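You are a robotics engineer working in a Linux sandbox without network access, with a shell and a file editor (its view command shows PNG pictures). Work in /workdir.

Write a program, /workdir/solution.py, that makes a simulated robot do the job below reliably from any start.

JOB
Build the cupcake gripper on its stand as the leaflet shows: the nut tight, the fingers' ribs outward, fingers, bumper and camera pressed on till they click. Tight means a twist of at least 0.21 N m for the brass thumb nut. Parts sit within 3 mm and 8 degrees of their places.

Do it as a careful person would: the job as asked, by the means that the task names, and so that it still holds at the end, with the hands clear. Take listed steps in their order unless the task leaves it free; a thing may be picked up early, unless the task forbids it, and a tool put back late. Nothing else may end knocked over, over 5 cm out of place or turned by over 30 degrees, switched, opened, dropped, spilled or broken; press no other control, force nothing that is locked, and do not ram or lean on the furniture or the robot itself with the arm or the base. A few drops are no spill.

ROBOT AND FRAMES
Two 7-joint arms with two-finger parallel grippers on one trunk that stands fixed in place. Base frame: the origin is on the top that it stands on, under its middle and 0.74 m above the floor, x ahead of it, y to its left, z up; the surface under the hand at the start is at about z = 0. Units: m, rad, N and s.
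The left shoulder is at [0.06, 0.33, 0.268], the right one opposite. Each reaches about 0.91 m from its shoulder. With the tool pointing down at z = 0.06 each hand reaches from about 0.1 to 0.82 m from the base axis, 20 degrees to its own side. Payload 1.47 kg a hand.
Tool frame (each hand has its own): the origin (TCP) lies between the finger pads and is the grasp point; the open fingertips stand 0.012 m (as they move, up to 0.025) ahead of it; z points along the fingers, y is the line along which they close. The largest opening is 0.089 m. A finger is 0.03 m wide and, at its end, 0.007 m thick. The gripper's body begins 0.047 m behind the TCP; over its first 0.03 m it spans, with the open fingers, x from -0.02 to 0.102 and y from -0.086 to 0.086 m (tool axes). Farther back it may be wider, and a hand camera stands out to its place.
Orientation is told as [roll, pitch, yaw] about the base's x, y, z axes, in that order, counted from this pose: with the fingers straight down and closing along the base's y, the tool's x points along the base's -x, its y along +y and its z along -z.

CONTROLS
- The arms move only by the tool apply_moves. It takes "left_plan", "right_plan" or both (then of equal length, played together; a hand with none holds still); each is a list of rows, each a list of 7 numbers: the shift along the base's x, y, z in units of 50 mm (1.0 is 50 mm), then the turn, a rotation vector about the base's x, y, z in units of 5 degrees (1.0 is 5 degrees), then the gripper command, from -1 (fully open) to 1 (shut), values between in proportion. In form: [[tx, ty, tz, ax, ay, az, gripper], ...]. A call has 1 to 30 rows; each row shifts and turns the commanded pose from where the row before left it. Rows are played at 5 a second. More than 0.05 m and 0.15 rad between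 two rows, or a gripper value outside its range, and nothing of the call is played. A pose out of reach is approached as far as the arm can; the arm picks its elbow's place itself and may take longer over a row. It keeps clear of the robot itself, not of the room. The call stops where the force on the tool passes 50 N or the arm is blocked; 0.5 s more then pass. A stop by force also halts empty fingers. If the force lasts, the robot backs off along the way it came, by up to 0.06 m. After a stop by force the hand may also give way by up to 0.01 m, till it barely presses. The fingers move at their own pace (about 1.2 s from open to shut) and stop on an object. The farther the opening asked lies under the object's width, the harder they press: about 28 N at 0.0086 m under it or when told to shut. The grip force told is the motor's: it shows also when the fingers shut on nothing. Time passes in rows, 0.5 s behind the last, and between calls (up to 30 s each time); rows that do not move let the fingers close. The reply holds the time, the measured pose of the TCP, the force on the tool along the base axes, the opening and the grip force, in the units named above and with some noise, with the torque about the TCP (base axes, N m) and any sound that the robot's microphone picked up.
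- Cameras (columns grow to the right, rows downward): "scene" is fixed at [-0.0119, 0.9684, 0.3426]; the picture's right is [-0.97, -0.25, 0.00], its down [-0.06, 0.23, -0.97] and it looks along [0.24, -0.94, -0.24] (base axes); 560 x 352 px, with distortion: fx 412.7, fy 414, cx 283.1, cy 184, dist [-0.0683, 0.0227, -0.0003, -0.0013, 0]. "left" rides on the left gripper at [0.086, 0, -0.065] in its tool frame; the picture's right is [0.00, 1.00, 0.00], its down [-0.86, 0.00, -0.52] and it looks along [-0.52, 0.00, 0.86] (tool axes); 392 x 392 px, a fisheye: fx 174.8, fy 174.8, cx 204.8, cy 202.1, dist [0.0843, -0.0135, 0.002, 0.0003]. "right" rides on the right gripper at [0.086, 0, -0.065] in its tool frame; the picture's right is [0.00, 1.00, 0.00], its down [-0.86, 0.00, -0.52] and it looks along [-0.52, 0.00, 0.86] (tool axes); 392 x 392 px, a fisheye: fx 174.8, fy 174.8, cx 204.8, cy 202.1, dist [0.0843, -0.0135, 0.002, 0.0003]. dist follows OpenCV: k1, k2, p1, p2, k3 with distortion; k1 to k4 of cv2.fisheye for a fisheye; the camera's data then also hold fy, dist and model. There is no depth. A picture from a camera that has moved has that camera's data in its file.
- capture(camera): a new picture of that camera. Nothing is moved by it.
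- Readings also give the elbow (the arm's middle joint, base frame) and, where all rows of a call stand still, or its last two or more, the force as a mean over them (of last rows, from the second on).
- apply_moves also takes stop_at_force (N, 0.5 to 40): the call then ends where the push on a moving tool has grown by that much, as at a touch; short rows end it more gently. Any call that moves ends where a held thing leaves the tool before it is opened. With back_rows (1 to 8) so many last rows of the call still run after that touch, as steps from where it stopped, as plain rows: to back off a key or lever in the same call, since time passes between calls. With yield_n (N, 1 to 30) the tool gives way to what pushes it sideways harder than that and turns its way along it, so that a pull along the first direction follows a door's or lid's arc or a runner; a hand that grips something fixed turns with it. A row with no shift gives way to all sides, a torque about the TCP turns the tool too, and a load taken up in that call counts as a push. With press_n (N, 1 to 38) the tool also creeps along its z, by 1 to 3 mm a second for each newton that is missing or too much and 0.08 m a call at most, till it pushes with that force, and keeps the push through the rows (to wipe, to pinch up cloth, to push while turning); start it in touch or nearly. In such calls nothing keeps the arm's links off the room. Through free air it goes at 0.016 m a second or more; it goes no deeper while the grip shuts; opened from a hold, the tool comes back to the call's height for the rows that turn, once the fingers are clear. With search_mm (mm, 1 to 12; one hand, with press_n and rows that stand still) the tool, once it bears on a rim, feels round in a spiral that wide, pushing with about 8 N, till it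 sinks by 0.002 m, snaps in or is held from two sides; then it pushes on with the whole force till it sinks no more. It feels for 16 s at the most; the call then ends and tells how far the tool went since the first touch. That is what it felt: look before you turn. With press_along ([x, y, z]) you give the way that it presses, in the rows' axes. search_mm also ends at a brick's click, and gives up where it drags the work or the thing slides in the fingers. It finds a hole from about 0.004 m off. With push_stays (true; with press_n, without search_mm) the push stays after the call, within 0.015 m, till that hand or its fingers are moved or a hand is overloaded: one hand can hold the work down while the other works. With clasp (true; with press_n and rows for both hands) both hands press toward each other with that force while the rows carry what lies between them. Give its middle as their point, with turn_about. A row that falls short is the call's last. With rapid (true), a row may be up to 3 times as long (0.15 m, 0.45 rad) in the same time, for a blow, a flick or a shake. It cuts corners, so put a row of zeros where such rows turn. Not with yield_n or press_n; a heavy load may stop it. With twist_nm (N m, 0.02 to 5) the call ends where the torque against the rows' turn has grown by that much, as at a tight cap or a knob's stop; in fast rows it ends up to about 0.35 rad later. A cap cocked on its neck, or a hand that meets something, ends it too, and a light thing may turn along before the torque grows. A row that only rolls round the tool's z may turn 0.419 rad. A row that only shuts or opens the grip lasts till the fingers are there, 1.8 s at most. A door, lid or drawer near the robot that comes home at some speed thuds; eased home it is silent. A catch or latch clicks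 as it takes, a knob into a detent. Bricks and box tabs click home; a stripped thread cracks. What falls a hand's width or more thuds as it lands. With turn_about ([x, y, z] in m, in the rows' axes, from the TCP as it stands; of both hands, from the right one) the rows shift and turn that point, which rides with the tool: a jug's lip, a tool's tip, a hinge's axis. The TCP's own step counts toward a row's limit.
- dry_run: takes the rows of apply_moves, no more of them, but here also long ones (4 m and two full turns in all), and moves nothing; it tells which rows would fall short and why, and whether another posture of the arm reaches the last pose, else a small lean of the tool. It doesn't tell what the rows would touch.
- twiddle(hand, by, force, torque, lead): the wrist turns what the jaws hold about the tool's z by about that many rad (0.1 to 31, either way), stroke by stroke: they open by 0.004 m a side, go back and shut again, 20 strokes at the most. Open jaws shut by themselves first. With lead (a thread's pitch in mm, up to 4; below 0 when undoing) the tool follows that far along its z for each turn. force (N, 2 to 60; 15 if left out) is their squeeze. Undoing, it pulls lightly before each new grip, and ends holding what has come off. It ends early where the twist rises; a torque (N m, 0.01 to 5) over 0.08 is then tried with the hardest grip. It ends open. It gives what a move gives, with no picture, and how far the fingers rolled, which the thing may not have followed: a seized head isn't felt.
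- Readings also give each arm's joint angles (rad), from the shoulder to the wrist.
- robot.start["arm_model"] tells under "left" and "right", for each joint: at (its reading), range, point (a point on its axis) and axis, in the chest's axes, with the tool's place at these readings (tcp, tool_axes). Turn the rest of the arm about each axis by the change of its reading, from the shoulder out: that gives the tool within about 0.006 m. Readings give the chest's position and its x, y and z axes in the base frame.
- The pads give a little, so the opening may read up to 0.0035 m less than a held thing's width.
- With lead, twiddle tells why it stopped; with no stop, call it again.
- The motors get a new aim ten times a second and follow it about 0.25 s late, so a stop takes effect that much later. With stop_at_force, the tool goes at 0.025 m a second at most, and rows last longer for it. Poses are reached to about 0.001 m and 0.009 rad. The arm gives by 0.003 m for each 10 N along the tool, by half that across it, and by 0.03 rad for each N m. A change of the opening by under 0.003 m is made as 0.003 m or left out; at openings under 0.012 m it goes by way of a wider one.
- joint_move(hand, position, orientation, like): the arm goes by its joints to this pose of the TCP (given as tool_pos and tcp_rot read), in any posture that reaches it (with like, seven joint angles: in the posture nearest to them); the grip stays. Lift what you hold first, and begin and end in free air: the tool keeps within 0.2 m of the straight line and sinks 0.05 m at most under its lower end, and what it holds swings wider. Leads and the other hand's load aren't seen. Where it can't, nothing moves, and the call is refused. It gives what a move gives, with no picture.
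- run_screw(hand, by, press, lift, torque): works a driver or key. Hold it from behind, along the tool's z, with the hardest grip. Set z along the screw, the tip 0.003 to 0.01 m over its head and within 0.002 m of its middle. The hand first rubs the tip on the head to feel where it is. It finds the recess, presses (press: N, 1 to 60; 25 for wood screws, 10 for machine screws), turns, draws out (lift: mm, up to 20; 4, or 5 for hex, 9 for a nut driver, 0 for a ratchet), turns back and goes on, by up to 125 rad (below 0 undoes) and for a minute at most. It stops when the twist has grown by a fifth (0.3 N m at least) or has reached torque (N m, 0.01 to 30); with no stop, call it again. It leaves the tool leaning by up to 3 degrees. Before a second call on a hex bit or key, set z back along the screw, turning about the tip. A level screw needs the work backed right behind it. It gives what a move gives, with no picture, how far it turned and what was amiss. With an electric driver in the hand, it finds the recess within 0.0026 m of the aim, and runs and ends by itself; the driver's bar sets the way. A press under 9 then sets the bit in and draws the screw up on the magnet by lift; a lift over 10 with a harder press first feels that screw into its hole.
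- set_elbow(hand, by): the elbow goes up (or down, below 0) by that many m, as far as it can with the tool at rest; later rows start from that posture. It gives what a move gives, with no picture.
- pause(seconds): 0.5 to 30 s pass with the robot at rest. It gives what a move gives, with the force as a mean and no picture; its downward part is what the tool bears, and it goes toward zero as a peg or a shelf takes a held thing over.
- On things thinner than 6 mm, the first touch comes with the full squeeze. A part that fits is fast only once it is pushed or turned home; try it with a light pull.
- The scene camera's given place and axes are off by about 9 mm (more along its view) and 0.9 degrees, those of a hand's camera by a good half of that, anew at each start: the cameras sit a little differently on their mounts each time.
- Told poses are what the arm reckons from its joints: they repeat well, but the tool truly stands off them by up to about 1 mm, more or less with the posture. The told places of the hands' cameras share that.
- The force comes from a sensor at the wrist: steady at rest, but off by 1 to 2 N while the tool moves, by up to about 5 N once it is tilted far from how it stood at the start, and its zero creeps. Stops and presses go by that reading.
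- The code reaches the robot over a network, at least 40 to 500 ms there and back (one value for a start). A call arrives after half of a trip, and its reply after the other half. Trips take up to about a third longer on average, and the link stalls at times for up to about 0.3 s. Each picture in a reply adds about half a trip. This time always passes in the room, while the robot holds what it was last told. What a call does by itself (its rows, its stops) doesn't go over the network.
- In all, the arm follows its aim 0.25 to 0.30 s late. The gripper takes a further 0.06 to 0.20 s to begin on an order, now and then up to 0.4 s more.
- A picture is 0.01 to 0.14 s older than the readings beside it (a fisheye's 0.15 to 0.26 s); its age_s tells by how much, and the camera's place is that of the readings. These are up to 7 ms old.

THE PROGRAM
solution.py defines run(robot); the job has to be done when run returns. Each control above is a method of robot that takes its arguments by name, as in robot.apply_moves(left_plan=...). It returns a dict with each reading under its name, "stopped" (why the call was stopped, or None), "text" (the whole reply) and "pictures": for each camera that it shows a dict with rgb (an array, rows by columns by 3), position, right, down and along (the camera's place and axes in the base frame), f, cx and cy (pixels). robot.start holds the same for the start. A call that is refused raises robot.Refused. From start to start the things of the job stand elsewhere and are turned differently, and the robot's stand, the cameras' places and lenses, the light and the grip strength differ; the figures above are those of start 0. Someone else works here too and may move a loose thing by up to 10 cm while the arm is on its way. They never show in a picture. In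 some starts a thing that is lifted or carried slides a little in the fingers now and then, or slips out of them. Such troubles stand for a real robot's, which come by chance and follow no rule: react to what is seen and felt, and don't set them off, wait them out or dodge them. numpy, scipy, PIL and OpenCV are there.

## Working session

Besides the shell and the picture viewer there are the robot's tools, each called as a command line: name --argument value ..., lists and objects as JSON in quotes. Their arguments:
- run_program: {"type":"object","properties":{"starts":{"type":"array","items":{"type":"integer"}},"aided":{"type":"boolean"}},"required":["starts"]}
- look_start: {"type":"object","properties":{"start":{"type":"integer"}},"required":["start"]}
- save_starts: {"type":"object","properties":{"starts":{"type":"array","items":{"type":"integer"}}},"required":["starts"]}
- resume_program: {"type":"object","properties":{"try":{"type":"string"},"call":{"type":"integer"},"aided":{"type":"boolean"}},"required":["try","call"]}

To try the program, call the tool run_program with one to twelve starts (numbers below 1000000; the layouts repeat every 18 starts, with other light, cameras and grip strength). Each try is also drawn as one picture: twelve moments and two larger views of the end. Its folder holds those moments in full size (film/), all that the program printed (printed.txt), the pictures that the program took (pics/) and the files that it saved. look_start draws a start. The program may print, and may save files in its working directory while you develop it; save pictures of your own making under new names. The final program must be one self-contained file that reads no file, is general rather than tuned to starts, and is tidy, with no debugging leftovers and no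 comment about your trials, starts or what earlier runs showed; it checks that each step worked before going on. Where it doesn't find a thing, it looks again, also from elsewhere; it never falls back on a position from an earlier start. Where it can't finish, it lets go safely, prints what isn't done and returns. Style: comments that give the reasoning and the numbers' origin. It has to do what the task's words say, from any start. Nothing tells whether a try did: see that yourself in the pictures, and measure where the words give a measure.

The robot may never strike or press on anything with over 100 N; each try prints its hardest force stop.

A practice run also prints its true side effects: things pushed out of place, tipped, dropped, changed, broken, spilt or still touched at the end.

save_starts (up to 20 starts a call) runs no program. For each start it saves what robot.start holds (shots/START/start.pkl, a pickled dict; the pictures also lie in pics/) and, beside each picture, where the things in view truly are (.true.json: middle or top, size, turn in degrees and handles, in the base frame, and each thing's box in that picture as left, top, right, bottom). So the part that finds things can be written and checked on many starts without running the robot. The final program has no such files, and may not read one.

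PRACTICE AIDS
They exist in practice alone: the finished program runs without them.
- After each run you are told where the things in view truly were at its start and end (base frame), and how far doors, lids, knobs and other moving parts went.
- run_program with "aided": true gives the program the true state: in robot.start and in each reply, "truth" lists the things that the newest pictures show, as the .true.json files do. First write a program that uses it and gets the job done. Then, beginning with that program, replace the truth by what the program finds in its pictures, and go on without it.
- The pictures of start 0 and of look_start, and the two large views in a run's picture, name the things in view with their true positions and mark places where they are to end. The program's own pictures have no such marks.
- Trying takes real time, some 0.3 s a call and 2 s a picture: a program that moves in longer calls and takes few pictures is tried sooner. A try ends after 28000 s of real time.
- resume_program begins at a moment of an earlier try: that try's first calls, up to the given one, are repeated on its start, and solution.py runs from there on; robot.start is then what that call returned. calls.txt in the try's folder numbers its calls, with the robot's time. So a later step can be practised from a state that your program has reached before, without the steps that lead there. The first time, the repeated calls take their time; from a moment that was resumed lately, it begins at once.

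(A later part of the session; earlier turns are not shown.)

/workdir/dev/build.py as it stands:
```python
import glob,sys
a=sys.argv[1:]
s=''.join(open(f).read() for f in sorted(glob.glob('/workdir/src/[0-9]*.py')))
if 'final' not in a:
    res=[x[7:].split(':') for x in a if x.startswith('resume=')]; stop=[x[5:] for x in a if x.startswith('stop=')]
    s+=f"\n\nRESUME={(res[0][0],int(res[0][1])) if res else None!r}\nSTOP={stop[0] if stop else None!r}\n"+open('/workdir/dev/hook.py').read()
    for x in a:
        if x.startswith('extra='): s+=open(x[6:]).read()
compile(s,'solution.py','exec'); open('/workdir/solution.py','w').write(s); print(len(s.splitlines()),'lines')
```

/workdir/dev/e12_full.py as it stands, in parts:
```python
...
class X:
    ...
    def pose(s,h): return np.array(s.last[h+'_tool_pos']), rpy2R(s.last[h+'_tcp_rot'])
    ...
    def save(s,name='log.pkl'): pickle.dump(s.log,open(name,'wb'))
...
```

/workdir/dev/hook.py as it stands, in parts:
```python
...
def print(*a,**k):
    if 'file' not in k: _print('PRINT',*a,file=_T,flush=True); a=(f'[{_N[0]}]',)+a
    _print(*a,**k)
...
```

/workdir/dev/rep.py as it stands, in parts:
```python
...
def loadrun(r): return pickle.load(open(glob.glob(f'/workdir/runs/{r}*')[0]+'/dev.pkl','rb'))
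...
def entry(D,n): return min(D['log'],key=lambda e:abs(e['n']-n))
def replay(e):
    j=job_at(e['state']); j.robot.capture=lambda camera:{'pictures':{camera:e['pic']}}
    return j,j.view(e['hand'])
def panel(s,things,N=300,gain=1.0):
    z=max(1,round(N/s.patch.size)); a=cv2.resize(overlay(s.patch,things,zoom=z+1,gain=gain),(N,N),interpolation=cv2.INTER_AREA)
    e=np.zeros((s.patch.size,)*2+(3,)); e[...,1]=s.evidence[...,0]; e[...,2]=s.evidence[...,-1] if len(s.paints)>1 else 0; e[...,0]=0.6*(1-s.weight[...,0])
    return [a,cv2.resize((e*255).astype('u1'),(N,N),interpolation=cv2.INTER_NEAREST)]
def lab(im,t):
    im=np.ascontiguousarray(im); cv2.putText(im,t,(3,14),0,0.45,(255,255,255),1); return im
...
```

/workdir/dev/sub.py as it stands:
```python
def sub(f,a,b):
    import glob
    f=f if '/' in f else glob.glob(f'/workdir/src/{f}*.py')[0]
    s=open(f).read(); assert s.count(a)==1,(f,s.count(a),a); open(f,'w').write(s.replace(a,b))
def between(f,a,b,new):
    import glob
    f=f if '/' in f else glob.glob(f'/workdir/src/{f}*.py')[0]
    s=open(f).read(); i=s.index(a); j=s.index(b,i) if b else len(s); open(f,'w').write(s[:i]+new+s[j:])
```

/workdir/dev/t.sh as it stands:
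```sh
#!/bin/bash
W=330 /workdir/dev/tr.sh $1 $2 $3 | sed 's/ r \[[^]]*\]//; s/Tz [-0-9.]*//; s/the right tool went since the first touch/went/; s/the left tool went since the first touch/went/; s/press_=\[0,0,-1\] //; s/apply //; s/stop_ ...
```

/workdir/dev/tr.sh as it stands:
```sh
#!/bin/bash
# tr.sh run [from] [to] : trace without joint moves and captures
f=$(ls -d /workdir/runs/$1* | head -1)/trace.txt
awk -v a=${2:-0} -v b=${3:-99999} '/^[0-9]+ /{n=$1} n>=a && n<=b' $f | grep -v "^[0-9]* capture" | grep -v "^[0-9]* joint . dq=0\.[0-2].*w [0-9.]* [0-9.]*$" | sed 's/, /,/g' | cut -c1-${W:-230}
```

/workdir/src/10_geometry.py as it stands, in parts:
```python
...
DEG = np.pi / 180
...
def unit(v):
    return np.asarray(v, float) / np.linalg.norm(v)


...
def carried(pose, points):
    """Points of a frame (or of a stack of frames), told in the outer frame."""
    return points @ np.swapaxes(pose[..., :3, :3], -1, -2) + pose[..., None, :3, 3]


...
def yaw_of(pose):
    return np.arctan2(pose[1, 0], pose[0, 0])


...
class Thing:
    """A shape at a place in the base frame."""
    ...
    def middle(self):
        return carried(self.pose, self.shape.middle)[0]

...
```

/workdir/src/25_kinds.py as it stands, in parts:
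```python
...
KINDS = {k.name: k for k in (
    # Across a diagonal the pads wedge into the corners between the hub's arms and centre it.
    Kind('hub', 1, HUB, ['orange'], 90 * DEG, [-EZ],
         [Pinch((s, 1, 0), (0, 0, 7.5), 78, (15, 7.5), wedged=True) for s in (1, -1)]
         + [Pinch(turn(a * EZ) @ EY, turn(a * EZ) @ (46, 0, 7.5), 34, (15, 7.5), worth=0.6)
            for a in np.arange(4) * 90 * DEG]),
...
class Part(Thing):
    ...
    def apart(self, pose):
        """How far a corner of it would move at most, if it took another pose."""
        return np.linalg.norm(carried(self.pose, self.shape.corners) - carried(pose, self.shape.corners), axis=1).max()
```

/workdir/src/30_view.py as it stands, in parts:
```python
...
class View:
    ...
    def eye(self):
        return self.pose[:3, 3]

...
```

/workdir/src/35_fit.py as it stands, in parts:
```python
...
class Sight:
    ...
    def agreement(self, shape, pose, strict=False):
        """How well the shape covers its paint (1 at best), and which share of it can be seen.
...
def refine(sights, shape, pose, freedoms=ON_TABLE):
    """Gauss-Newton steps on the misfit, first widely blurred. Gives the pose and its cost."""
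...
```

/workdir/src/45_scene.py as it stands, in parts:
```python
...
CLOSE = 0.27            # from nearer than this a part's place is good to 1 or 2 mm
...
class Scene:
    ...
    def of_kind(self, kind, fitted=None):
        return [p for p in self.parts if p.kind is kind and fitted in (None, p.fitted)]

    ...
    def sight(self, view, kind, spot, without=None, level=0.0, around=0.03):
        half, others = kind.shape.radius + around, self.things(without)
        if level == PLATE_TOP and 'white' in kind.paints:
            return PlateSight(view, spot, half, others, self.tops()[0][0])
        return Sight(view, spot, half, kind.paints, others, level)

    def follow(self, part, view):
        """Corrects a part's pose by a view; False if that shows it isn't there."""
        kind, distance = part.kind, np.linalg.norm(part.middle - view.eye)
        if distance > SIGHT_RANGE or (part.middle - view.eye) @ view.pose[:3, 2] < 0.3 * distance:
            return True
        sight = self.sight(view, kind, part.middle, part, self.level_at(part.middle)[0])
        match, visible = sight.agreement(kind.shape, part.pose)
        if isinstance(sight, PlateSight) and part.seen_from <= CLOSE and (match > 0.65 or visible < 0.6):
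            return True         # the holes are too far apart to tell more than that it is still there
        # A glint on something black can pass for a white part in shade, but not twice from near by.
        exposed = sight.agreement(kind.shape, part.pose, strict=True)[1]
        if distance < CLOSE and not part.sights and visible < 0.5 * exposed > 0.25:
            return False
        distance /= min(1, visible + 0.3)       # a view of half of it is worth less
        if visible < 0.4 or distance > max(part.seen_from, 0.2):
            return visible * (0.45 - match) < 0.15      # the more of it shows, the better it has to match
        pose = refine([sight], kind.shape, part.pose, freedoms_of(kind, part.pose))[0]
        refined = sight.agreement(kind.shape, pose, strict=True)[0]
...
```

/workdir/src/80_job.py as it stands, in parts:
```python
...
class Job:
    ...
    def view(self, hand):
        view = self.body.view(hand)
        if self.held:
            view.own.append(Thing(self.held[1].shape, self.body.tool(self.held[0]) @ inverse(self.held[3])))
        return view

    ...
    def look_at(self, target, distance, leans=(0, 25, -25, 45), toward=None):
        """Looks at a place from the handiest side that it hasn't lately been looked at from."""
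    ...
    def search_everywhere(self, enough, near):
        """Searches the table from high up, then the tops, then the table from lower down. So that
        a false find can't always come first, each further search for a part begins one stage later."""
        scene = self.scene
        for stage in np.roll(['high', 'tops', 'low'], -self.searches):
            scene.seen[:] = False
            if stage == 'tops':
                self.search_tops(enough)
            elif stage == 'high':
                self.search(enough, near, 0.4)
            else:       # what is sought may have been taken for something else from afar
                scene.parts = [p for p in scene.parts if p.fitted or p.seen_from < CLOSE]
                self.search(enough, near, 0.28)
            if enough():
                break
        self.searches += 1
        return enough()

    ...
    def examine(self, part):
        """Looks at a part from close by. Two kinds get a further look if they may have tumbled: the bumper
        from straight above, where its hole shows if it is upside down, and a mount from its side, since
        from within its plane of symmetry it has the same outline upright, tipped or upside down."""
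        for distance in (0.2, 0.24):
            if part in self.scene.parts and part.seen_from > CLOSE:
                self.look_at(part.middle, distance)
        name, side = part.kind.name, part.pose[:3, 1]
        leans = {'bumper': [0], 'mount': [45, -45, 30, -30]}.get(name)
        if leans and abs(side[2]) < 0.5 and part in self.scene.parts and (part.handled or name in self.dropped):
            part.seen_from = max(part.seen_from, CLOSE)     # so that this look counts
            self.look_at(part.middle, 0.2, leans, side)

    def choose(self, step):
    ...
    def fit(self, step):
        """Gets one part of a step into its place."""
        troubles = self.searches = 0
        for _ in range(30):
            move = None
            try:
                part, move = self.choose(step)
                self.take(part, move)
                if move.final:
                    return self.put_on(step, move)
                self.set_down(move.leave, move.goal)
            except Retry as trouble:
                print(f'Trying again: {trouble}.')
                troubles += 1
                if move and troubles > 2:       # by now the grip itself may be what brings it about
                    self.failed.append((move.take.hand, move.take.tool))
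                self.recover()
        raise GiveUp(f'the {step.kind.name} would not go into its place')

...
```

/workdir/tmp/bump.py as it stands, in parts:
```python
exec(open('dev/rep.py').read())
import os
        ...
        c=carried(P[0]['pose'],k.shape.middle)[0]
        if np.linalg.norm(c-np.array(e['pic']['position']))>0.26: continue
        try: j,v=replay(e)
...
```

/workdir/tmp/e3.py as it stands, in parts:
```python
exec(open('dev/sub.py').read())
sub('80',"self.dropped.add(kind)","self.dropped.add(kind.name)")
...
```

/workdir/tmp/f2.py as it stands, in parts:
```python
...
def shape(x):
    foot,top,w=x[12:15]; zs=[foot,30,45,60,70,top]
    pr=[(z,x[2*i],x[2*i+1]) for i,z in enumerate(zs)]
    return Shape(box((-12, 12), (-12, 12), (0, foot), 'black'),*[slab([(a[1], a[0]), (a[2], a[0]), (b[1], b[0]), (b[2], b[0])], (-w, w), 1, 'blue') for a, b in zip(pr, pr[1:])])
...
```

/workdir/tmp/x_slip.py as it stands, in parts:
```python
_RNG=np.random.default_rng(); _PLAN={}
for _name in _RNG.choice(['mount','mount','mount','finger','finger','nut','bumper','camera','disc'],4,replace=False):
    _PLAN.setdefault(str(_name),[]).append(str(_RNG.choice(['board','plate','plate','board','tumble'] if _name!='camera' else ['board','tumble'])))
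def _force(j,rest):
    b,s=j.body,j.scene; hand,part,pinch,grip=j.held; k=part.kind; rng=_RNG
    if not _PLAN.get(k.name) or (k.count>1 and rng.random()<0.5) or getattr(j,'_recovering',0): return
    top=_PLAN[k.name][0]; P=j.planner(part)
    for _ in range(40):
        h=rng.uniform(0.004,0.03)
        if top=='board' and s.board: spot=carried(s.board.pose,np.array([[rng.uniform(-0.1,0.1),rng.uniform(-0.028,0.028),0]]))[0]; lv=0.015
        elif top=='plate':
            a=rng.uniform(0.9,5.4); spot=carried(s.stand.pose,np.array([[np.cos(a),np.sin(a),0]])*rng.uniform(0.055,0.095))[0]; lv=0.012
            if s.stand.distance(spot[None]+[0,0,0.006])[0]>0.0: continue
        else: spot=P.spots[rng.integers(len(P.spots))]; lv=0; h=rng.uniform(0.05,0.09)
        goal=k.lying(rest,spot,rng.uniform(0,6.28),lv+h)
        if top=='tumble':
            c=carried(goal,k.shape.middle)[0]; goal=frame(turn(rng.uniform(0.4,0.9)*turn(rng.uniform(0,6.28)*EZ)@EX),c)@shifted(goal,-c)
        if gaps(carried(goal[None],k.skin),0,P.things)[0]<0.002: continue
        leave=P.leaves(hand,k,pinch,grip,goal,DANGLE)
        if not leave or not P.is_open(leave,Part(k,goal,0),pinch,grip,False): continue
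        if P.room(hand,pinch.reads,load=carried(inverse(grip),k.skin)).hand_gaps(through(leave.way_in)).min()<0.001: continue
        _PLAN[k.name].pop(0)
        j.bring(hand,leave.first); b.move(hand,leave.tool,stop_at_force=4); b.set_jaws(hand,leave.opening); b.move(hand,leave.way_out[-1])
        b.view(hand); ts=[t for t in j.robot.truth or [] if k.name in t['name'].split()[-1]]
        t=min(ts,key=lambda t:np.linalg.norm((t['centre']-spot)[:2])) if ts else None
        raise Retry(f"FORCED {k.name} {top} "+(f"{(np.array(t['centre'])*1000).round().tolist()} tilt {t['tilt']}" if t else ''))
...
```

```bash
cd /workdir; export OMP_NUM_THREADS=1; cat > tmp/c89.py <<'E'
exec(open('dev/rep.py').read())
from PIL import Image
D=loadrun('046_start89'); seen={}
for e in D['log']:
    if e['n']>1449:
        for t in e['truth'] or []:
            if 'mount' in t['name'] and abs(t['centre'][2]-0.087)>0.005: seen.setdefault((tuple(np.round(t['centre'],2)),t['tilt']),[]).append(e['n'])
for k,v in seen.items(): print(k,len(v),v[:3],v[-1])
D=loadrun('046_start92'); k=KINDS['mount']; cols=[]
c=np.array([0.428,0.077,0.012])
for e in D['log']:
    if 110<e['n']<165:
        j,v=replay(e)
        if np.linalg.norm(c-v.eye)>0.26: continue
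        P=min(j.scene.of_kind(k),key=lambda p:np.linalg.norm(p.middle-c))
        if np.linalg.norm(P.middle-c)>0.04: continue
        s=j.scene.sight(v,k,P.middle,P); before=P.pose; j.scene.follow(P,v)
        a,b=panel(s,[Thing(k.shape,P.pose)],220)
        cols.append(np.vstack([lab(a,str(e['n'])),b]))
Image.fromarray(np.hstack(cols[:8])).save('tmp/c92.png')
E
python3 tmp/c89.py
```

```text
((np.float64(0.6), np.float64(-0.08), np.float64(0.02)), 49) 101 [1455, 1464, 1469] 1940
((np.float64(0.44), np.float64(0.2), np.float64(0.01)), 90) 26 [1455, 1464, 1469] 1584
((np.float64(0.34), np.float64(0.3), np.float64(0.01)), 90) 2 [1596, 1600] 1600
((np.float64(0.34), np.float64(0.36), np.float64(0.1)), 0) 1 [1611] 1611
((np.float64(0.34), np.float64(0.36), np.float64(0.02)), 0) 3 [1616, 1619, 1629] 1629
((np.float64(0.33), np.float64(0.12), np.float64(0.11)), 0) 1 [1640] 1640
```

View /workdir/tmp/c92.png

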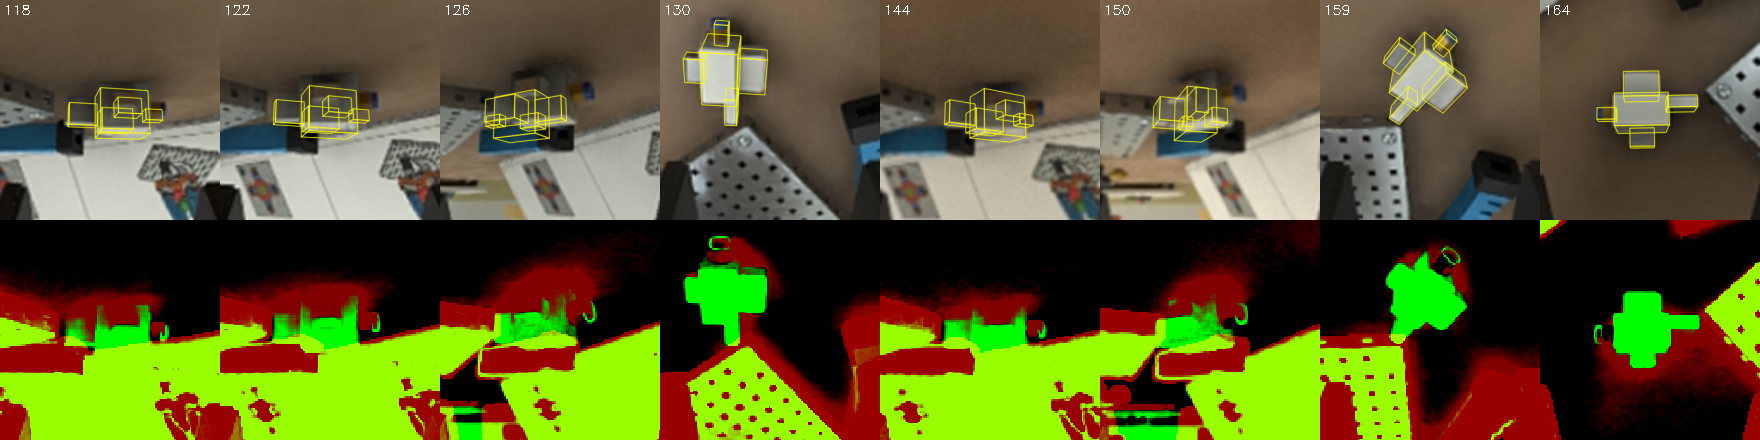

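```bash
cd /workdir; export OMP_NUM_THREADS=1; W=150 dev/t.sh 046_start89 150 1950 | grep -E "mount@\[(59|60)[0-9.]*,-[789]" | cut -c1-140 | head; cat > tmp/c89b.py <<'E'
exec(open('dev/rep.py').read())
from PIL import Image
D=loadrun('046_start89'); k=KINDS['mount']; cols=[]
for e in D['log']:
    T=[t for t in e['truth'] or [] if 'mount' in t['name'] and t['tilt']==49]
    if not T or e['n']<1400: continue
    j,v=replay(e); c=np.array(T[0]['centre']); d=np.linalg.norm(c-v.eye)
    if d<0.4 and len(cols)<8:
        s=j.scene.sight(v,k,c); a,b=panel(s,[j.scene.leaflet],190)
        cols.append(np.vstack([lab(a,'%d d%.2f'%(e['n'],d)),b]))
print(j.scene.leaflet.pose[:2,3],yaw_of(j.scene.leaflet.pose)/DEG,c)
Image.fromarray(np.hstack(cols[:8])).save('tmp/c89.png')
E
python3 tmp/c89b.py
```

```text
[0.46468881 0.11963346] -0.03781870162124562 [ 0.595 -0.085  0.016]
```

View /workdir/tmp/c89.png

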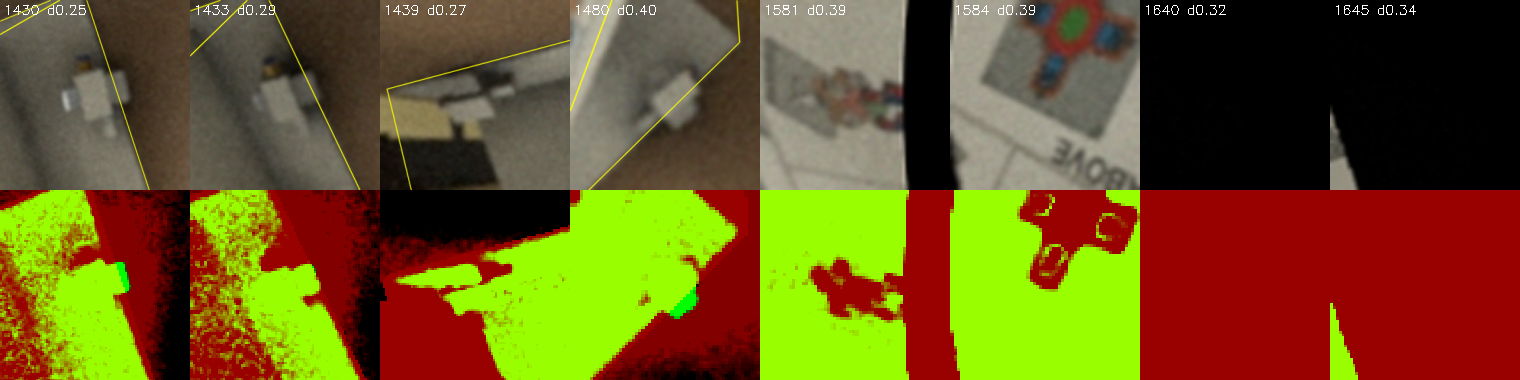

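```bash
cd /workdir; export OMP_NUM_THREADS=1; cat > tmp/c92b.py <<'E'
exec(open('dev/rep.py').read())
D=loadrun('046_start92'); k=KINDS['mount']; c=np.array([0.428,0.077,0.012])
def part_of(j): return min(j.scene.of_kind(k),key=lambda p:np.linalg.norm(p.middle-c))
j,v=replay(entry(D,130)); P=part_of(j); j.scene.follow(P,v); good,S=P.pose,P.sights
for n in (118,122,126,144,150,164):
    j,v=replay(entry(D,n)); P=part_of(j); P.pose,P.sights,P.seen_from=good,list(S),CLOSE
    s=j.scene.sight(v,k,P.middle,P); m,vis=s.agreement(k.shape,good); r=refine([s],k.shape,good)[0]
    ok=j.scene.follow(P,v)
    print(n,'elev %.0f'%(np.degrees(np.arcsin(unit(v.eye-c)[2]))),'match %.2f vis %.2f refined %.2f'%(m,vis,s.agreement(k.shape,r,strict=True)[0]),ok,'moved %.1f'%(P.apart(good)*1000))
# elevations of the looks before grips in ordinary runs
import collections
E=collections.defaultdict(list)
for f in sorted(glob.glob('runs/03[0-6]*/dev.pkl'))[-24:]:
    D=pickle.load(open(f,'rb'))
    for e in D['log']:
        for n,d in e['state']['parts']:
            if not d['fitted'] and d['seen_from']==CLOSE:
                mid=carried(d['pose'],KINDS[n].shape.middle)[0]; E[n].append(np.degrees(np.arcsin(unit(np.array(e['pic']['position'])-mid)[2])))
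for n,v in E.items(): print(n,len(v),np.histogram(v,[0,15,20,25,30,40,50,60,90])[0])
E
python3 tmp/c92b.py
```

```text
118 elev 16 match 0.88 vis 0.50 refined 0.78 True moved 0.6
122 elev 17 match 0.91 vis 0.54 refined 0.89 True moved 26.9
126 elev 18 match 0.89 vis 0.44 refined 0.74 True moved 35.3
144 elev 16 match 0.93 vis 0.56 refined 0.89 True moved 26.8
150 elev 18 match 0.90 vis 0.49 refined 0.82 True moved 47.4
164 elev 77 match 0.95 vis 0.92 refined 0.98 True moved 1.5
hub 29 [ 0  0  0  0  0  0 29  0]
mount 144 [ 1  0  2  1  3  3 84 50]
disc 31 [ 0  0  0  0  0  0 27  4]
nut 30 [ 0  0  0  0  0  0 30  0]
bumper 32 [ 0  0  0  2  2  0 27  1]
finger 245 [  0   7   0   3  95   9 121  10]
camera 55 [ 0  0  1  0  8 24  2 20]
```

```bash
cd /workdir; export OMP_NUM_THREADS=1; cat > tmp/e4.py <<'E'
exec(open('dev/sub.py').read())
sub('45',"""        if isinstance(sight, PlateSight) and part.seen_from <= CLOSE and (match > 0.65 or visible < 0.6):
            return True         # the holes are too far apart to tell more than that it is still there
""","""        # The plate's holes, or a view from under 24 degrees up, tell no more than that it is still there.
        coarse = isinstance(sight, PlateSight) or view.eye[2] - part.middle[2] < 0.4 * distance
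        if coarse and part.seen_from <= CLOSE and (match > 0.65 or visible < 0.6):
            return True
""")
sub('80',"""            part.seen_from = max(part.seen_from, CLOSE)     # so that this look counts
            self.look_at(part.middle, 0.2, leans, side)
""","""            pose, part.seen_from = part.pose, max(part.seen_from, CLOSE)        # so that this look counts
            self.look_at(part.middle, 0.2, leans, side)
            if part.apart(pose) < 0.01:     # it lies as it seemed, and its turn is better seen from above
                part.pose = pose
""")
sub('80',"for _ in range(30):\n            move = None","for _ in range(40):\n            move = None")
E
python3 tmp/e4.py; python3 - <<'E'
s=open('/workdir/tmp/x_slip.py').read()
a=s.index("for _name in _RNG"); b=s.index("def _force")
s2=s[:a]+"""_PLAN['bumper']=['tumble','tumble']
for _name in _RNG.choice(['mount','finger','finger','nut','camera','camera','disc'],3,replace=False):
    _PLAN.setdefault(str(_name),[]).append(str(_RNG.choice(['board','plate','tumble','tumble'] if _name!='camera' else ['board','tumble'])))
"""+s[b:]
open('/workdir/tmp/x_mix.py','w').write(s2)
E
python3 dev/build.py extra=tmp/x_mix.py
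```

```text
2530 lines
```

run_program --starts '[97,98,99,100,101,102,103,104]' --aided true

```text
start 97: the program ran to its end; ended at 1869 s after 971 calls; force stops 0; side effects: none; picture: runs/047_start97/film.png
truly, at the start (base frame, m): orange cross hub middle [0.731, -0.082, 0.008], turned 177.0 degrees; white finger mount middle [0.874, -0.057, 0.019], turned 133.0 degrees; white finger mount middle [0.664, 0.115, 0.019], turned -169.0 degrees; white finger mount middle [0.616, 0.053, 0.019], turned 16.0 degrees; white finger mount middle [0.588, 0.158, 0.019], turned -153.0 degrees; red clamp disc middle [0.419, 0.008, 0.005], turned 18.0 degrees; brass thumb nut middle [0.36, 0.133, 0.008], turned -32.0 degrees; green palm bumper middle [0.231, 0.116, 0.009], turned 93.0 degrees; black camera middle [0.54, 0.051, 0.012], turned -2.0 degrees; blue finger middle [0.569, -0.139, 0.011], turned -84.0 degrees; blue finger middle [0.493, 0.102, 0.011], turned -119.0 degrees; blue finger middle [0.271, -0.202, 0.011], turned 47.0 degrees; blue finger middle [0.469, -0.123, 0.011], turned -174.0 degrees; cupcake gripper leaflet middle [0.623, -0.301, 0.133], turned 180.0 degrees
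truly, at the end (base frame, m): orange cross hub middle [0.57, -0.04, 0.074], turned 180.0 degrees; white finger mount middle [0.612, -0.04, 0.087], turned 0.0 degrees; white finger mount middle [0.571, 0.002, 0.087], turned 90.0 degrees; red clamp disc middle [0.57, -0.04, 0.091], turned 4.0 degrees; green palm bumper middle [0.57, -0.04, 0.123], turned -156.0 degrees; black camera middle [0.514, 0.016, 0.062], turned 93.0 degrees; blue finger middle [0.528, -0.04, 0.136], turned 179.0 degrees; blue finger middle [0.613, -0.04, 0.136], turned 0.0 degrees; blue finger middle [0.571, 0.003, 0.136], turned 90.0 degrees; blue finger middle [0.571, -0.082, 0.136], turned -90.0 degrees
[80] Trying again: the hand touched something on its way in.
[266] Trying again: FORCED nut plate [664.0, 7.0, 14.0] tilt 90.
[290] Trying again: the nut is no longer held as it was.
[306] Trying again: the nut is not where it was.
[311] Trying again: the nut is not where it was.
[316] Trying again: the nut is not where it was.
[319] Trying again: the nut is not where it was.
[322] Trying again: the nut is not where it was.
[340] Trying again: the nut is not where it was.
[450] Trying again: FORCED bumper tumble [210.0, 225.0, 16.0] tilt 83.
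[478] Trying again: the left arm stopped on its way: stopped (left hand): the held thing left the tool; the commanded pose is now the measured one.
[618] Trying again: FORCED finger tumble [299.0, 243.0, 11.0] tilt 92.
[694] Trying again: FORCED finger plate [613.0, -40.0, 136.0] tilt 0.
[800] Trying again: the right arm stopped on its way: stopped (right hand): the held thing left the tool; the commanded pose is now the measured one.
[816] Trying again: the right arm stopped on its way: stopped in row 9 (right hand): the held thing left the tool; the commanded pose is now the measured one.
[882] Trying again: the hand touched something on its way in.
[963] The gripper is built.
[969] calls 969 pics 137 cpu 155

start 98: the program ran to its end; ended at 3054 s after 1325 calls; force stops 0; side effects: none; picture: runs/047_start98/film.png
truly, at the start (base frame, m): orange cross hub middle [0.366, 0.316, 0.008], turned 178.0 degrees; white finger mount middle [0.073, 0.132, 0.019], turned -53.0 degrees; white finger mount middle [0.15, 0.468, 0.019], turned 101.0 degrees; white finger mount middle [0.222, -0.015, 0.019], turned -172.0 degrees; white finger mount middle [0.243, 0.09, 0.019], turned 20.0 degrees; red clamp disc middle [0.178, -0.134, 0.005], turned -101.0 degrees; brass thumb nut middle [0.407, -0.382, 0.008], turned 25.0 degrees; green palm bumper middle [0.248, -0.308, 0.009], turned -167.0 degrees; black camera middle [0.088, -0.117, 0.012], turned -69.0 degrees; blue finger middle [0.302, -0.187, 0.011], turned 121.0 degrees; blue finger middle [0.38, -0.277, 0.011], turned -26.0 degrees; blue finger middle [0.339, -0.069, 0.011], turned -70.0 degrees; blue finger middle [0.467, -0.189, 0.011], turned 23.0 degrees; cupcake gripper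 leaflet middle [0.609, 0.07, 0.133], turned -90.0 degrees
truly, at the end (base frame, m): orange cross hub middle [0.34, 0.071, 0.074], turned 180.0 degrees; white finger mount middle [0.34, 0.029, 0.087], turned -90.0 degrees; white finger mount middle [0.341, 0.112, 0.087], turned 90.0 degrees; white finger mount middle [0.298, 0.071, 0.087], turned 180.0 degrees; white finger mount middle [0.382, 0.071, 0.087], turned 0.0 degrees; red clamp disc middle [0.34, 0.07, 0.091], turned 157.0 degrees; brass thumb nut middle [0.34, 0.07, 0.104], turned 60.0 degrees; green palm bumper middle [0.34, 0.07, 0.123], turned -70.0 degrees; black camera middle [0.284, 0.014, 0.062], turned -133.0 degrees; blue finger middle [0.341, 0.112, 0.136], turned 90.0 degrees; blue finger middle [0.298, 0.071, 0.136], turned 180.0 degrees; blue finger middle [0.383, 0.071, 0.136], turned 0.0 degrees; blue finger middle [0.34, 0.028, 0.136], turned -90.0 degrees
[149] Trying again: the left arm stopped on its way: stopped (left hand): the held thing left the tool; the commanded pose is now the measured one.
[243] Trying again: FORCED disc board [281.0, 400.0, 20.0] tilt 0.
[378] Trying again: the disc is not where it was.
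[490] Trying again: FORCED bumper tumble [322.0, 543.0, 9.0] tilt 180.
[521] Trying again: FORCED bumper tumble [276.0, -32.0, 16.0] tilt 83.
[877] Trying again: no untried grip is left for the bumper.
[896] Trying again: the hand touched something on its way in.
[906] Trying again: the bumper is not where it was.
[1052] Trying again: FORCED finger tumble [108.0, 18.0, 8.0] tilt 104.
[1271] Trying again: FORCED camera tumble [367.0, 479.0, 12.0] tilt 90.
[1321] The gripper is built.
[1325] calls 1325 pics 213 cpu 369

start 99: the program did not end by itself; ended at 41659 s after 20140 calls; force stops 0; side effects: none; picture: runs/047_start99/film.png
truly, at the start (base frame, m): orange cross hub middle [0.199, 0.186, 0.008], turned -43.0 degrees; white finger mount middle [0.128, -0.112, 0.019], turned 130.0 degrees; white finger mount middle [0.091, 0.15, 0.019], turned 161.0 degrees; white finger mount middle [0.039, -0.151, 0.019], turned 113.0 degrees; white finger mount middle [0.26, 0.079, 0.019], turned 101.0 degrees; red clamp disc middle [0.266, -0.226, 0.005], turned -180.0 degrees; brass thumb nut middle [0.398, 0.035, 0.008], turned 6.0 degrees; green palm bumper middle [0.443, -0.355, 0.009], turned 12.0 degrees; black camera middle [0.383, -0.289, 0.012], turned 21.0 degrees; blue finger middle [0.212, -0.122, 0.011], turned -146.0 degrees; blue finger middle [0.36, -0.155, 0.011], turned 124.0 degrees; blue finger middle [0.426, -0.08, 0.011], turned 129.0 degrees; blue finger middle [0.527, -0.206, 0.011], turned 116.0 degrees; cupcake gripper leaflet middle [0.487, 0.162, 0.133], turned -45.0 degrees; parts board middle [0.067, 0.074, 0.008], turned -45.0 degrees
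truly, at the end (base frame, m): orange cross hub middle [0.297, -0.028, 0.074], turned -46.0 degrees; white finger mount middle [0.268, 0.002, 0.087], turned 133.0 degrees; white finger mount middle [0.267, -0.056, 0.087], turned -136.0 degrees; white finger mount middle [0.326, -0.058, 0.087], turned -45.0 degrees; white finger mount middle [0.327, 0.001, 0.087], turned 45.0 degrees; red clamp disc middle [0.297, -0.028, 0.091], turned 180.0 degrees; brass thumb nut middle [0.297, -0.028, 0.104], turned -65.0 degrees; black camera middle [0.383, -0.289, 0.012], turned 21.0 degrees; blue finger middle [0.212, -0.122, 0.011], turned -146.0 degrees; blue finger middle [0.36, -0.155, 0.011], turned 124.0 degrees; blue finger middle [0.426, -0.08, 0.011], turned 129.0 degrees; blue finger middle [0.527, -0.206, 0.011], turned 116.0 degrees
[218] Trying again: FORCED nut board [-2.0, 128.0, 23.0] tilt 0.
[361] Trying again: FORCED bumper tumble [122.0, -378.0, 16.0] tilt 84.
[5866] Trying again: the bumper is not where it was.
[9739] Trying again: the bumper is not where it was.
[10786] Trying again: the bumper is not where it was.
[15900] Trying again: the bumper is not where it was.
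[16577] Trying again: the bumper is not where it was.
[20132] Not finished, since no bumper was found. Left to do: fit 1 x bumper, fit 4 x finger, fit 1 x camera.
[20138] calls 20138 pics 4064 cpu 11896

start 100: the program ran to its end; ended at 1936 s after 924 calls; force stops 0; side effects: none; picture: runs/047_start100/film.png
truly, at the start (base frame, m): orange cross hub middle [0.73, -0.107, 0.008], turned 162.0 degrees; white finger mount middle [0.675, 0.125, 0.019], turned 172.0 degrees; white finger mount middle [0.9, -0.154, 0.019], turned 87.0 degrees; white finger mount middle [0.46, -0.061, 0.019], turned 77.0 degrees; white finger mount middle [0.818, 0.188, 0.019], turned -7.0 degrees; red clamp disc middle [0.19, -0.291, 0.005], turned 53.0 degrees; brass thumb nut middle [0.382, 0.079, 0.008], turned 57.0 degrees; green palm bumper middle [0.334, -0.143, 0.009], turned 175.0 degrees; black camera middle [0.341, -0.059, 0.012], turned -174.0 degrees; blue finger middle [0.502, 0.236, 0.011], turned -59.0 degrees; blue finger middle [0.143, -0.07, 0.011], turned 17.0 degrees; blue finger middle [0.233, -0.017, 0.011], turned 35.0 degrees; blue finger middle [0.396, -0.036, 0.011], turned -177.0 degrees; cupcake gripper leaflet middle [0.572, -0.312, 0.133], turned -180.0 degrees
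truly, at the end (base frame, m): orange cross hub middle [0.57, -0.04, 0.074], turned 179.0 degrees; white finger mount middle [0.571, 0.001, 0.087], turned 90.0 degrees; white finger mount middle [0.529, -0.04, 0.087], turned 179.0 degrees; white finger mount middle [0.612, -0.041, 0.087], turned -1.0 degrees; red clamp disc middle [0.57, -0.04, 0.091], turned -47.0 degrees; brass thumb nut middle [0.57, -0.04, 0.104], turned -2.0 degrees; green palm bumper middle [0.57, -0.04, 0.123], turned 41.0 degrees; black camera middle [0.514, 0.016, 0.062], turned 5.0 degrees; blue finger middle [0.528, -0.04, 0.136], turned 179.0 degrees; blue finger middle [0.57, -0.083, 0.136], turned -91.0 degrees; blue finger middle [0.613, -0.041, 0.136], turned -1.0 degrees; blue finger middle [0.571, 0.002, 0.136], turned 89.0 degrees
[269] Trying again: FORCED disc board [707.0, 71.0, 20.0] tilt 0.
[496] Trying again: FORCED bumper tumble [278.0, 157.0, 9.0] tilt 180.
[529] Trying again: FORCED bumper tumble [76.0, 159.0, 9.0] tilt 0.
[631] Trying again: FORCED finger plate [662.0, -11.0, 8.0] tilt 104.
[658] Trying again: the jaws shut to 64.8 mm on the finger.
[712] Trying again: FORCED finger tumble [302.0, 106.0, 13.0] tilt 88.
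[917] The gripper is built.
[923] calls 923 pics 131 cpu 129

start 101: the program did not end by itself; ended at 28348 s after 13541 calls; force stops 0; side effects: none; picture: runs/047_start101/film.png
truly, at the start (base frame, m): orange cross hub middle [0.161, 0.173, 0.008], turned 51.0 degrees; white finger mount middle [-0.092, 0.079, 0.019], turned -14.0 degrees; white finger mount middle [0.13, -0.069, 0.019], turned -108.0 degrees; white finger mount middle [0.129, -0.162, 0.019], turned -62.0 degrees; white finger mount middle [0.184, -0.035, 0.019], turned -53.0 degrees; red clamp disc middle [0.337, -0.066, 0.005], turned 100.0 degrees; brass thumb nut middle [0.66, -0.021, 0.008], turned 98.0 degrees; green palm bumper middle [0.338, -0.223, 0.009], turned 27.0 degrees; black camera middle [0.443, -0.193, 0.012], turned 23.0 degrees; blue finger middle [0.221, -0.121, 0.011], turned 169.0 degrees; blue finger middle [0.561, -0.159, 0.011], turned -48.0 degrees; blue finger middle [0.454, -0.364, 0.011], turned -27.0 degrees; blue finger middle [0.414, -0.008, 0.011], turned -49.0 degrees; cupcake gripper leaflet middle [0.452, 0.197, 0.133], turned -45.0 degrees
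truly, at the end (base frame, m): orange cross hub middle [0.262, 0.007, 0.074], turned 44.0 degrees; white finger mount middle [0.232, 0.038, 0.087], turned 134.0 degrees; white finger mount middle [0.231, -0.022, 0.087], turned -136.0 degrees; white finger mount middle [0.292, 0.037, 0.087], turned 44.0 degrees; white finger mount middle [0.291, -0.023, 0.087], turned -46.0 degrees; red clamp disc middle [0.262, 0.007, 0.091], turned 103.0 degrees; brass thumb nut middle [0.262, 0.007, 0.104], turned -61.0 degrees; black camera middle [0.443, -0.193, 0.012], turned 23.0 degrees; blue finger middle [0.221, -0.121, 0.011], turned 169.0 degrees; blue finger middle [0.561, -0.159, 0.011], turned -48.0 degrees; blue finger middle [0.454, -0.364, 0.011], turned -27.0 degrees; blue finger middle [0.414, -0.008, 0.011], turned -49.0 degrees
[181] Trying again: the mount is not where it was.
[290] Trying again: FORCED nut plate [343.0, -8.0, 21.0] tilt 0.
[439] Trying again: the hand touched something on its way in.
[453] Trying again: the hand touched something on its way in.
[525] Trying again: FORCED bumper tumble [241.0, -316.0, 9.0] tilt 180.
[550] Trying again: FORCED bumper tumble [140.0, -333.0, 9.0] tilt 0.
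[4622] Trying again: the arm fell short.
[9189] Trying again: there is less room at the bumper than it seemed.

start 102: the program ran to its end; ended at 2195 s after 868 calls; force stops 0; side effects: grip mount3 on the floor; picture: runs/047_start102/film.png
truly, at the start (base frame, m): orange cross hub middle [0.495, 0.158, 0.008], turned 102.0 degrees; white finger mount middle [0.49, 0.488, 0.019], turned -155.0 degrees; white finger mount middle [0.374, 0.328, 0.019], turned -97.0 degrees; white finger mount middle [0.692, 0.241, 0.019], turned 170.0 degrees; white finger mount middle [0.282, 0.031, 0.019], turned -127.0 degrees; red clamp disc middle [0.297, 0.175, 0.005], turned 33.0 degrees; brass thumb nut middle [0.232, 0.246, 0.008], turned -56.0 degrees; green palm bumper middle [0.216, 0.107, 0.009], turned -168.0 degrees; black camera middle [0.2, -0.23, 0.012], turned 80.0 degrees; blue finger middle [0.33, -0.027, 0.011], turned -158.0 degrees; blue finger middle [0.022, 0.188, 0.011], turned 106.0 degrees; blue finger middle [0.016, -0.131, 0.011], turned -112.0 degrees; blue finger middle [0.209, -0.074, 0.011], turned 28.0 degrees; cupcake gripper leaflet middle [0.551, -0.098, 0.133], turned -135.0 degrees; parts board middle [0.463, 0.322, 0.008], turned -135.0 degrees
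truly, at the end (base frame, m): orange cross hub middle [0.361, 0.091, 0.074], turned 135.0 degrees; white finger mount middle [0.331, 0.062, 0.087], turned -135.0 degrees; white finger mount middle [0.39, 0.062, 0.087], turned -44.0 degrees; white finger mount middle [0.331, 0.12, 0.087], turned 135.0 degrees; red clamp disc middle [0.297, 0.175, 0.005], turned 33.0 degrees; brass thumb nut middle [0.232, 0.246, 0.008], turned -56.0 degrees; green palm bumper middle [0.216, 0.107, 0.009], turned -168.0 degrees; black camera middle [0.2, -0.23, 0.012], turned 80.0 degrees; blue finger middle [0.33, -0.027, 0.011], turned -158.0 degrees; blue finger middle [0.022, 0.188, 0.011], turned 106.0 degrees; blue finger middle [0.016, -0.131, 0.011], turned -112.0 degrees; blue finger middle [0.209, -0.074, 0.011], turned 28.0 degrees
[87] Trying again: FORCED mount tumble [226.0, -286.0, -728.0] tilt 90.
[865] Not finished, since no mount was found. Left to do: fit 1 x mount, fit 1 x disc, fit 1 x nut, fit 1 x bumper, fit 4 x finger, fit 1 x camera, tighten the nut.
[868] calls 868 pics 168 cpu 741

start 103: the program ran to its end; ended at 1812 s after 957 calls; force stops 0; side effects: none; picture: runs/047_start103/film.png
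truly, at the start (base frame, m): orange cross hub middle [0.397, 0.107, 0.008], turned -42.0 degrees; white finger mount middle [0.334, 0.277, 0.019], turned 19.0 degrees; white finger mount middle [0.541, 0.256, 0.019], turned -89.0 degrees; white finger mount middle [0.177, 0.175, 0.019], turned -5.0 degrees; white finger mount middle [0.428, -0.031, 0.019], turned 65.0 degrees; red clamp disc middle [0.571, -0.363, 0.005], turned 99.0 degrees; brass thumb nut middle [0.296, -0.234, 0.008], turned -95.0 degrees; green palm bumper middle [0.411, -0.287, 0.009], turned -170.0 degrees; black camera middle [0.23, 0.002, 0.012], turned 175.0 degrees; blue finger middle [0.202, -0.109, 0.011], turned 61.0 degrees; blue finger middle [0.399, -0.183, 0.011], turned 19.0 degrees; blue finger middle [0.329, -0.151, 0.011], turned -147.0 degrees; blue finger middle [0.15, -0.232, 0.011], turned -135.0 degrees; parts board middle [0.25, 0.205, 0.008], turned -90.0 degrees; cupcake gripper leaflet middle [0.609, -0.03, 0.133], turned -90.0 degrees
truly, at the end (base frame, m): orange cross hub middle [0.34, -0.03, 0.074], turned -91.0 degrees; white finger mount middle [0.34, -0.071, 0.087], turned -91.0 degrees; white finger mount middle [0.298, -0.029, 0.087], turned 180.0 degrees; white finger mount middle [0.382, -0.03, 0.087], turned 0.0 degrees; white finger mount middle [0.34, 0.012, 0.087], turned 90.0 degrees; red clamp disc middle [0.34, -0.03, 0.091], turned 147.0 degrees; brass thumb nut middle [0.34, -0.03, 0.104], turned -101.0 degrees; green palm bumper middle [0.34, -0.03, 0.123], turned 103.0 degrees; black camera middle [0.284, -0.086, 0.062], turned -66.0 degrees; blue finger middle [0.383, -0.03, 0.136], turned -1.0 degrees; blue finger middle [0.34, -0.072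, 0.136], turned -90.0 degrees; blue finger middle [0.34, 0.013, 0.136], turned 89.0 degrees; blue finger middle [0.297, -0.029, 0.136], turned 179.0 degrees
[53] Trying again: the hand touched something on its way in.
[233] Trying again: FORCED nut board [276.0, 120.0, 23.0] tilt 0.
[354] Trying again: FORCED bumper tumble [447.0, 371.0, 9.0] tilt 0.
[381] Trying again: FORCED bumper tumble [253.0, 344.0, 16.0] tilt 87.
[499] Trying again: FORCED finger tumble [440.0, -374.0, 8.0] tilt 104.
[618] Trying again: the left arm stopped on its way: stopped (left hand): the held thing left the tool; the commanded pose is now the measured one.
[662] Trying again: the finger is not where it was.
[666] Trying again: the finger is not where it was.
[670] Trying again: the finger is not where it was.
[674] Trying again: the finger is not where it was.
[704] Trying again: the finger is not where it was.
[732] Trying again: the finger is not where it was.
[760] Trying again: the hand touched something on its way in.
[781] Trying again: the hand touched something on its way in.
[801] Trying again: FORCED camera board [243.0, 178.0, 27.0] tilt 90.
[953] The gripper is built.
[957] calls 957 pics 147 cpu 160

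start 104: the program ran to its end; ended at 2757 s after 968 calls; force stops 4, the hardest at 56 N; side effects: none; picture: runs/047_start104/film.png
truly, at the start (base frame, m): orange cross hub middle [0.392, 0.194, 0.008], turned 143.0 degrees; white finger mount middle [0.094, 0.015, 0.019], turned 59.0 degrees; white finger mount middle [0.173, 0.156, 0.019], turned -53.0 degrees; white finger mount middle [0.156, -0.024, 0.019], turned 95.0 degrees; white finger mount middle [0.233, -0.088, 0.019], turned 134.0 degrees; red clamp disc middle [0.259, -0.255, 0.005], turned -26.0 degrees; brass thumb nut middle [0.379, -0.537, 0.008], turned 56.0 degrees; green palm bumper middle [0.442, -0.355, 0.009], turned -137.0 degrees; black camera middle [0.122, -0.098, 0.012], turned 88.0 degrees; blue finger middle [0.45, -0.201, 0.011], turned 0.0 degrees; blue finger middle [0.143, -0.223, 0.011], turned -27.0 degrees; blue finger middle [0.449, -0.106, 0.011], turned 156.0 degrees; blue finger middle [0.357, -0.302, 0.011], turned -124.0 degrees; cupcake gripper leaflet middle [0.605, -0.101, 0.133], turned -87.0 degrees; parts board middle [0.25, 0.105, 0.008], turned -90.0 degrees
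truly, at the end (base frame, m): orange cross hub middle [0.34, -0.13, 0.074], turned 89.0 degrees; white finger mount middle [0.382, -0.131, 0.087], turned -1.0 degrees; white finger mount middle [0.339, -0.172, 0.087], turned -91.0 degrees; white finger mount middle [0.298, -0.129, 0.087], turned 179.0 degrees; white finger mount middle [0.341, -0.088, 0.087], turned 89.0 degrees; red clamp disc middle [0.34, -0.13, 0.092], turned 48.0 degrees; brass thumb nut middle [0.34, -0.129, 0.104], turned 120.0 degrees; green palm bumper middle [0.442, -0.355, 0.009], turned -137.0 degrees; black camera middle [0.122, -0.098, 0.012], turned 88.0 degrees; blue finger middle [0.45, -0.201, 0.011], turned 0.0 degrees; blue finger middle [0.143, -0.223, 0.011], turned -27.0 degrees; blue finger middle [0.449, -0.106, 0.011], turned 156.0 degrees; blue finger middle [0.357, -0.302, 0.011], turned -124.0 degrees
[146] Trying again: the mount is not where it was.
[186] Trying again: the mount is not where it was.
[240] Trying again: FORCED disc plate [279.0, -70.0, 17.0] tilt 0.
[449] Trying again: the nut is no longer held as it was.
[460] Trying again: the right arm stopped on its way: stopped (right hand): the force on the tool passed its limit at 50 N (the readings are from after the stop); the commanded pose is now the measured one.
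[461] Trying again: the right arm stopped on its way: stopped (right hand): the force on the tool passed its limit at 56 N (the readings are from after the stop); the commanded pose is now the measured one.
[464] Trying again: the right arm stopped on its way: stopped (right hand): the force on the tool passed its limit at 50 N (the readings are from after the stop); the commanded pose is now the measured one.
[469] Trying again: the right arm stopped on its way: stopped (right hand): the force on the tool passed its limit at 50 N (the readings are from after the stop); the commanded pose is now the measured one.
[474] Trying again: the nut is not where it was.
[652] Trying again: the nut slid off its place.
[675] Trying again: the nut slid off its place.
[703] Trying again: the nut slid off its place.
[726] Trying again: the nut slid off its place.
[752] Trying again: the nut slid off its place.
[775] Trying again: the nut slid off its place.
[801] Trying again: the nut slid off its place.
[826] Trying again: the nut slid off its place.
[855] Trying again: the nut slid off its place.
[868] Trying again: the nut is not where it was.
[887] Trying again: the left arm stopped on its way: stopped (left hand): the held thing left the tool; the commanded pose is now the measured one.
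[963] Not finished, since the nut did not get tight. Left to do: fit 1 x bumper, fit 4 x finger, fit 1 x camera, tighten the nut.
[968] calls 968 pics 159 cpu 348
```

```bash
cd /workdir; cp bak/solution_037.py solution.py; cp -r src bak/src_047; f(){ echo "== $1"; awk -v a=$2 -v b=$3 '/^[0-9]+ /{n=$1} n>=a&&n<=b' runs/$1/trace.txt | grep -E "bumper" | grep -v INSPECT | cut -c1-130; }; f 047_start99 355 900 | head -24; grep -c "new bumper" runs/047_start99/trace.txt; grep -c "RAISED" runs/047_start99/trace.txt; grep "new bumper\|RAISED" runs/047_start99/trace.txt | sed 's/.*@\[\([-0-9]*\)[0-9]\.[0-9], \([-0-9]*\)[0-9]\.[0-9].*/\1 \2/' | sort | uniq -c | sort -rn | head -8; f 047_start101 545 900 | head -16; grep "new bumper\|RAISED" runs/047_start101/trace.txt | sed 's/.*@\[\([-0-9]*\)[0-9]\.[0-9], \([-0-9]*\)[0-9]\.[0-9].*/\1 \2/' | sort | uniq -c | sort -rn | head -8
```

```text
== 047_start99
    HELD bumper@[394.4, -439.9, 143.7] y86 r0 d0.00 tilt51  truth[-272.4, 61.9, -127.7] yaw-39.0 tilt84
PRINT Trying again: FORCED bumper tumble [122.0, -378.0, 16.0] tilt 84.
    + new bumper@[118.4, -373.9, 8.5] y0 r0 d0.42  truth[3.6, -4.1, 7.5] yaw-39.0 tilt83
STATE 384 bumper
    ~ bumper@[122.0, -378.6, 16.0] y-46 r1 d0.21 by 33.8  truth[-0.0, 0.6, -0.0] yaw-39.0 tilt83
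    ~ bumper@[121.9, -377.1, 16.0] y-65 r1 d0.37 by 10.7  truth[0.1, -0.9, -0.0] yaw-39.0 tilt83
    + new bumper@[117.4, -383.7, 8.5] y0 r0 d0.34  truth[4.6, 5.7, 7.5] yaw-39.0 tilt83
    ~ bumper@[121.4, -378.6, 16.0] y-50 r1 d0.25 by 34.8  truth[0.6, 0.6, -0.0] yaw-39.0 tilt83
    + new bumper@[117.3, -381.5, 8.5] y0 r0 d0.31  truth[4.7, 3.5, 7.5] yaw-39.0 tilt83
    ~ bumper@[120.5, -379.2, 16.0] y-36 r1 d0.25 by 33.3  truth[1.5, 1.2, -0.0] yaw-39.0 tilt83
    ~ bumper@[120.4, -379.3, 16.0] y144 r1 d0.46 by 36.1  truth[1.6, 1.3, -0.0] yaw-39.0 tilt83
    + new bumper@[116.2, -382.1, 8.5] y0 r0 d0.32  truth[5.8, 4.1, 7.5] yaw-39.0 tilt83
    + new bumper@[117.6, -381.6, 8.5] y0 r0 d0.30  truth[4.4, 3.6, 7.5] yaw-39.0 tilt83
    + new bumper@[117.9, -384.0, 8.5] y0 r0 d0.30  truth[4.1, 6.0, 7.5] yaw-39.0 tilt83
    + new bumper@[118.5, -382.6, 8.5] y0 r0 d0.32  truth[3.5, 4.6, 7.5] yaw-39.0 tilt83
    + new bumper@[119.3, -382.3, 8.5] y0 r0 d0.31  truth[2.7, 4.3, 7.5] yaw-39.0 tilt83
    + new bumper@[118.8, -382.9, 8.5] y0 r0 d0.33  truth[3.2, 4.9, 7.5] yaw-39.0 tilt83
262
1
    172 11 -38
     45 11 -37
     34 12 -37
      5 12 -38
      2 11 -39
      2 10 -38
      1 44 -35
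      1 10 -39
== 047_start101
    HELD bumper@[312.2, -244.7, 156.8] y-179 r0 d0.00 tilt29  truth[-172.2, -88.3, -147.8] yaw-76.0 tilt0
PRINT Trying again: FORCED bumper tumble [140.0, -333.0, 9.0] tilt 0.
    + new bumper@[140.1, -333.4, 8.5] y0 r0 d0.35  truth[-0.1, 0.4, 0.5] yaw-76.0 tilt0
STATE 555 bumper
    + new bumper@[141.2, -332.3, 8.5] y0 r0 d0.35  truth[-1.2, -0.7, 0.5] yaw-76.0 tilt0
    + new bumper@[137.5, -332.0, 8.5] y0 r0 d0.35  truth[2.5, -1.0, 0.5] yaw-76.0 tilt0
    + new bumper@[139.8, -332.5, 8.5] y0 r0 d0.32  truth[0.2, -0.5, 0.5] yaw-76.0 tilt0
    136 13 -33
     58 14 -33
      5 13 -32
      1 34 -
      1 33 -22
      1 24 -31
```

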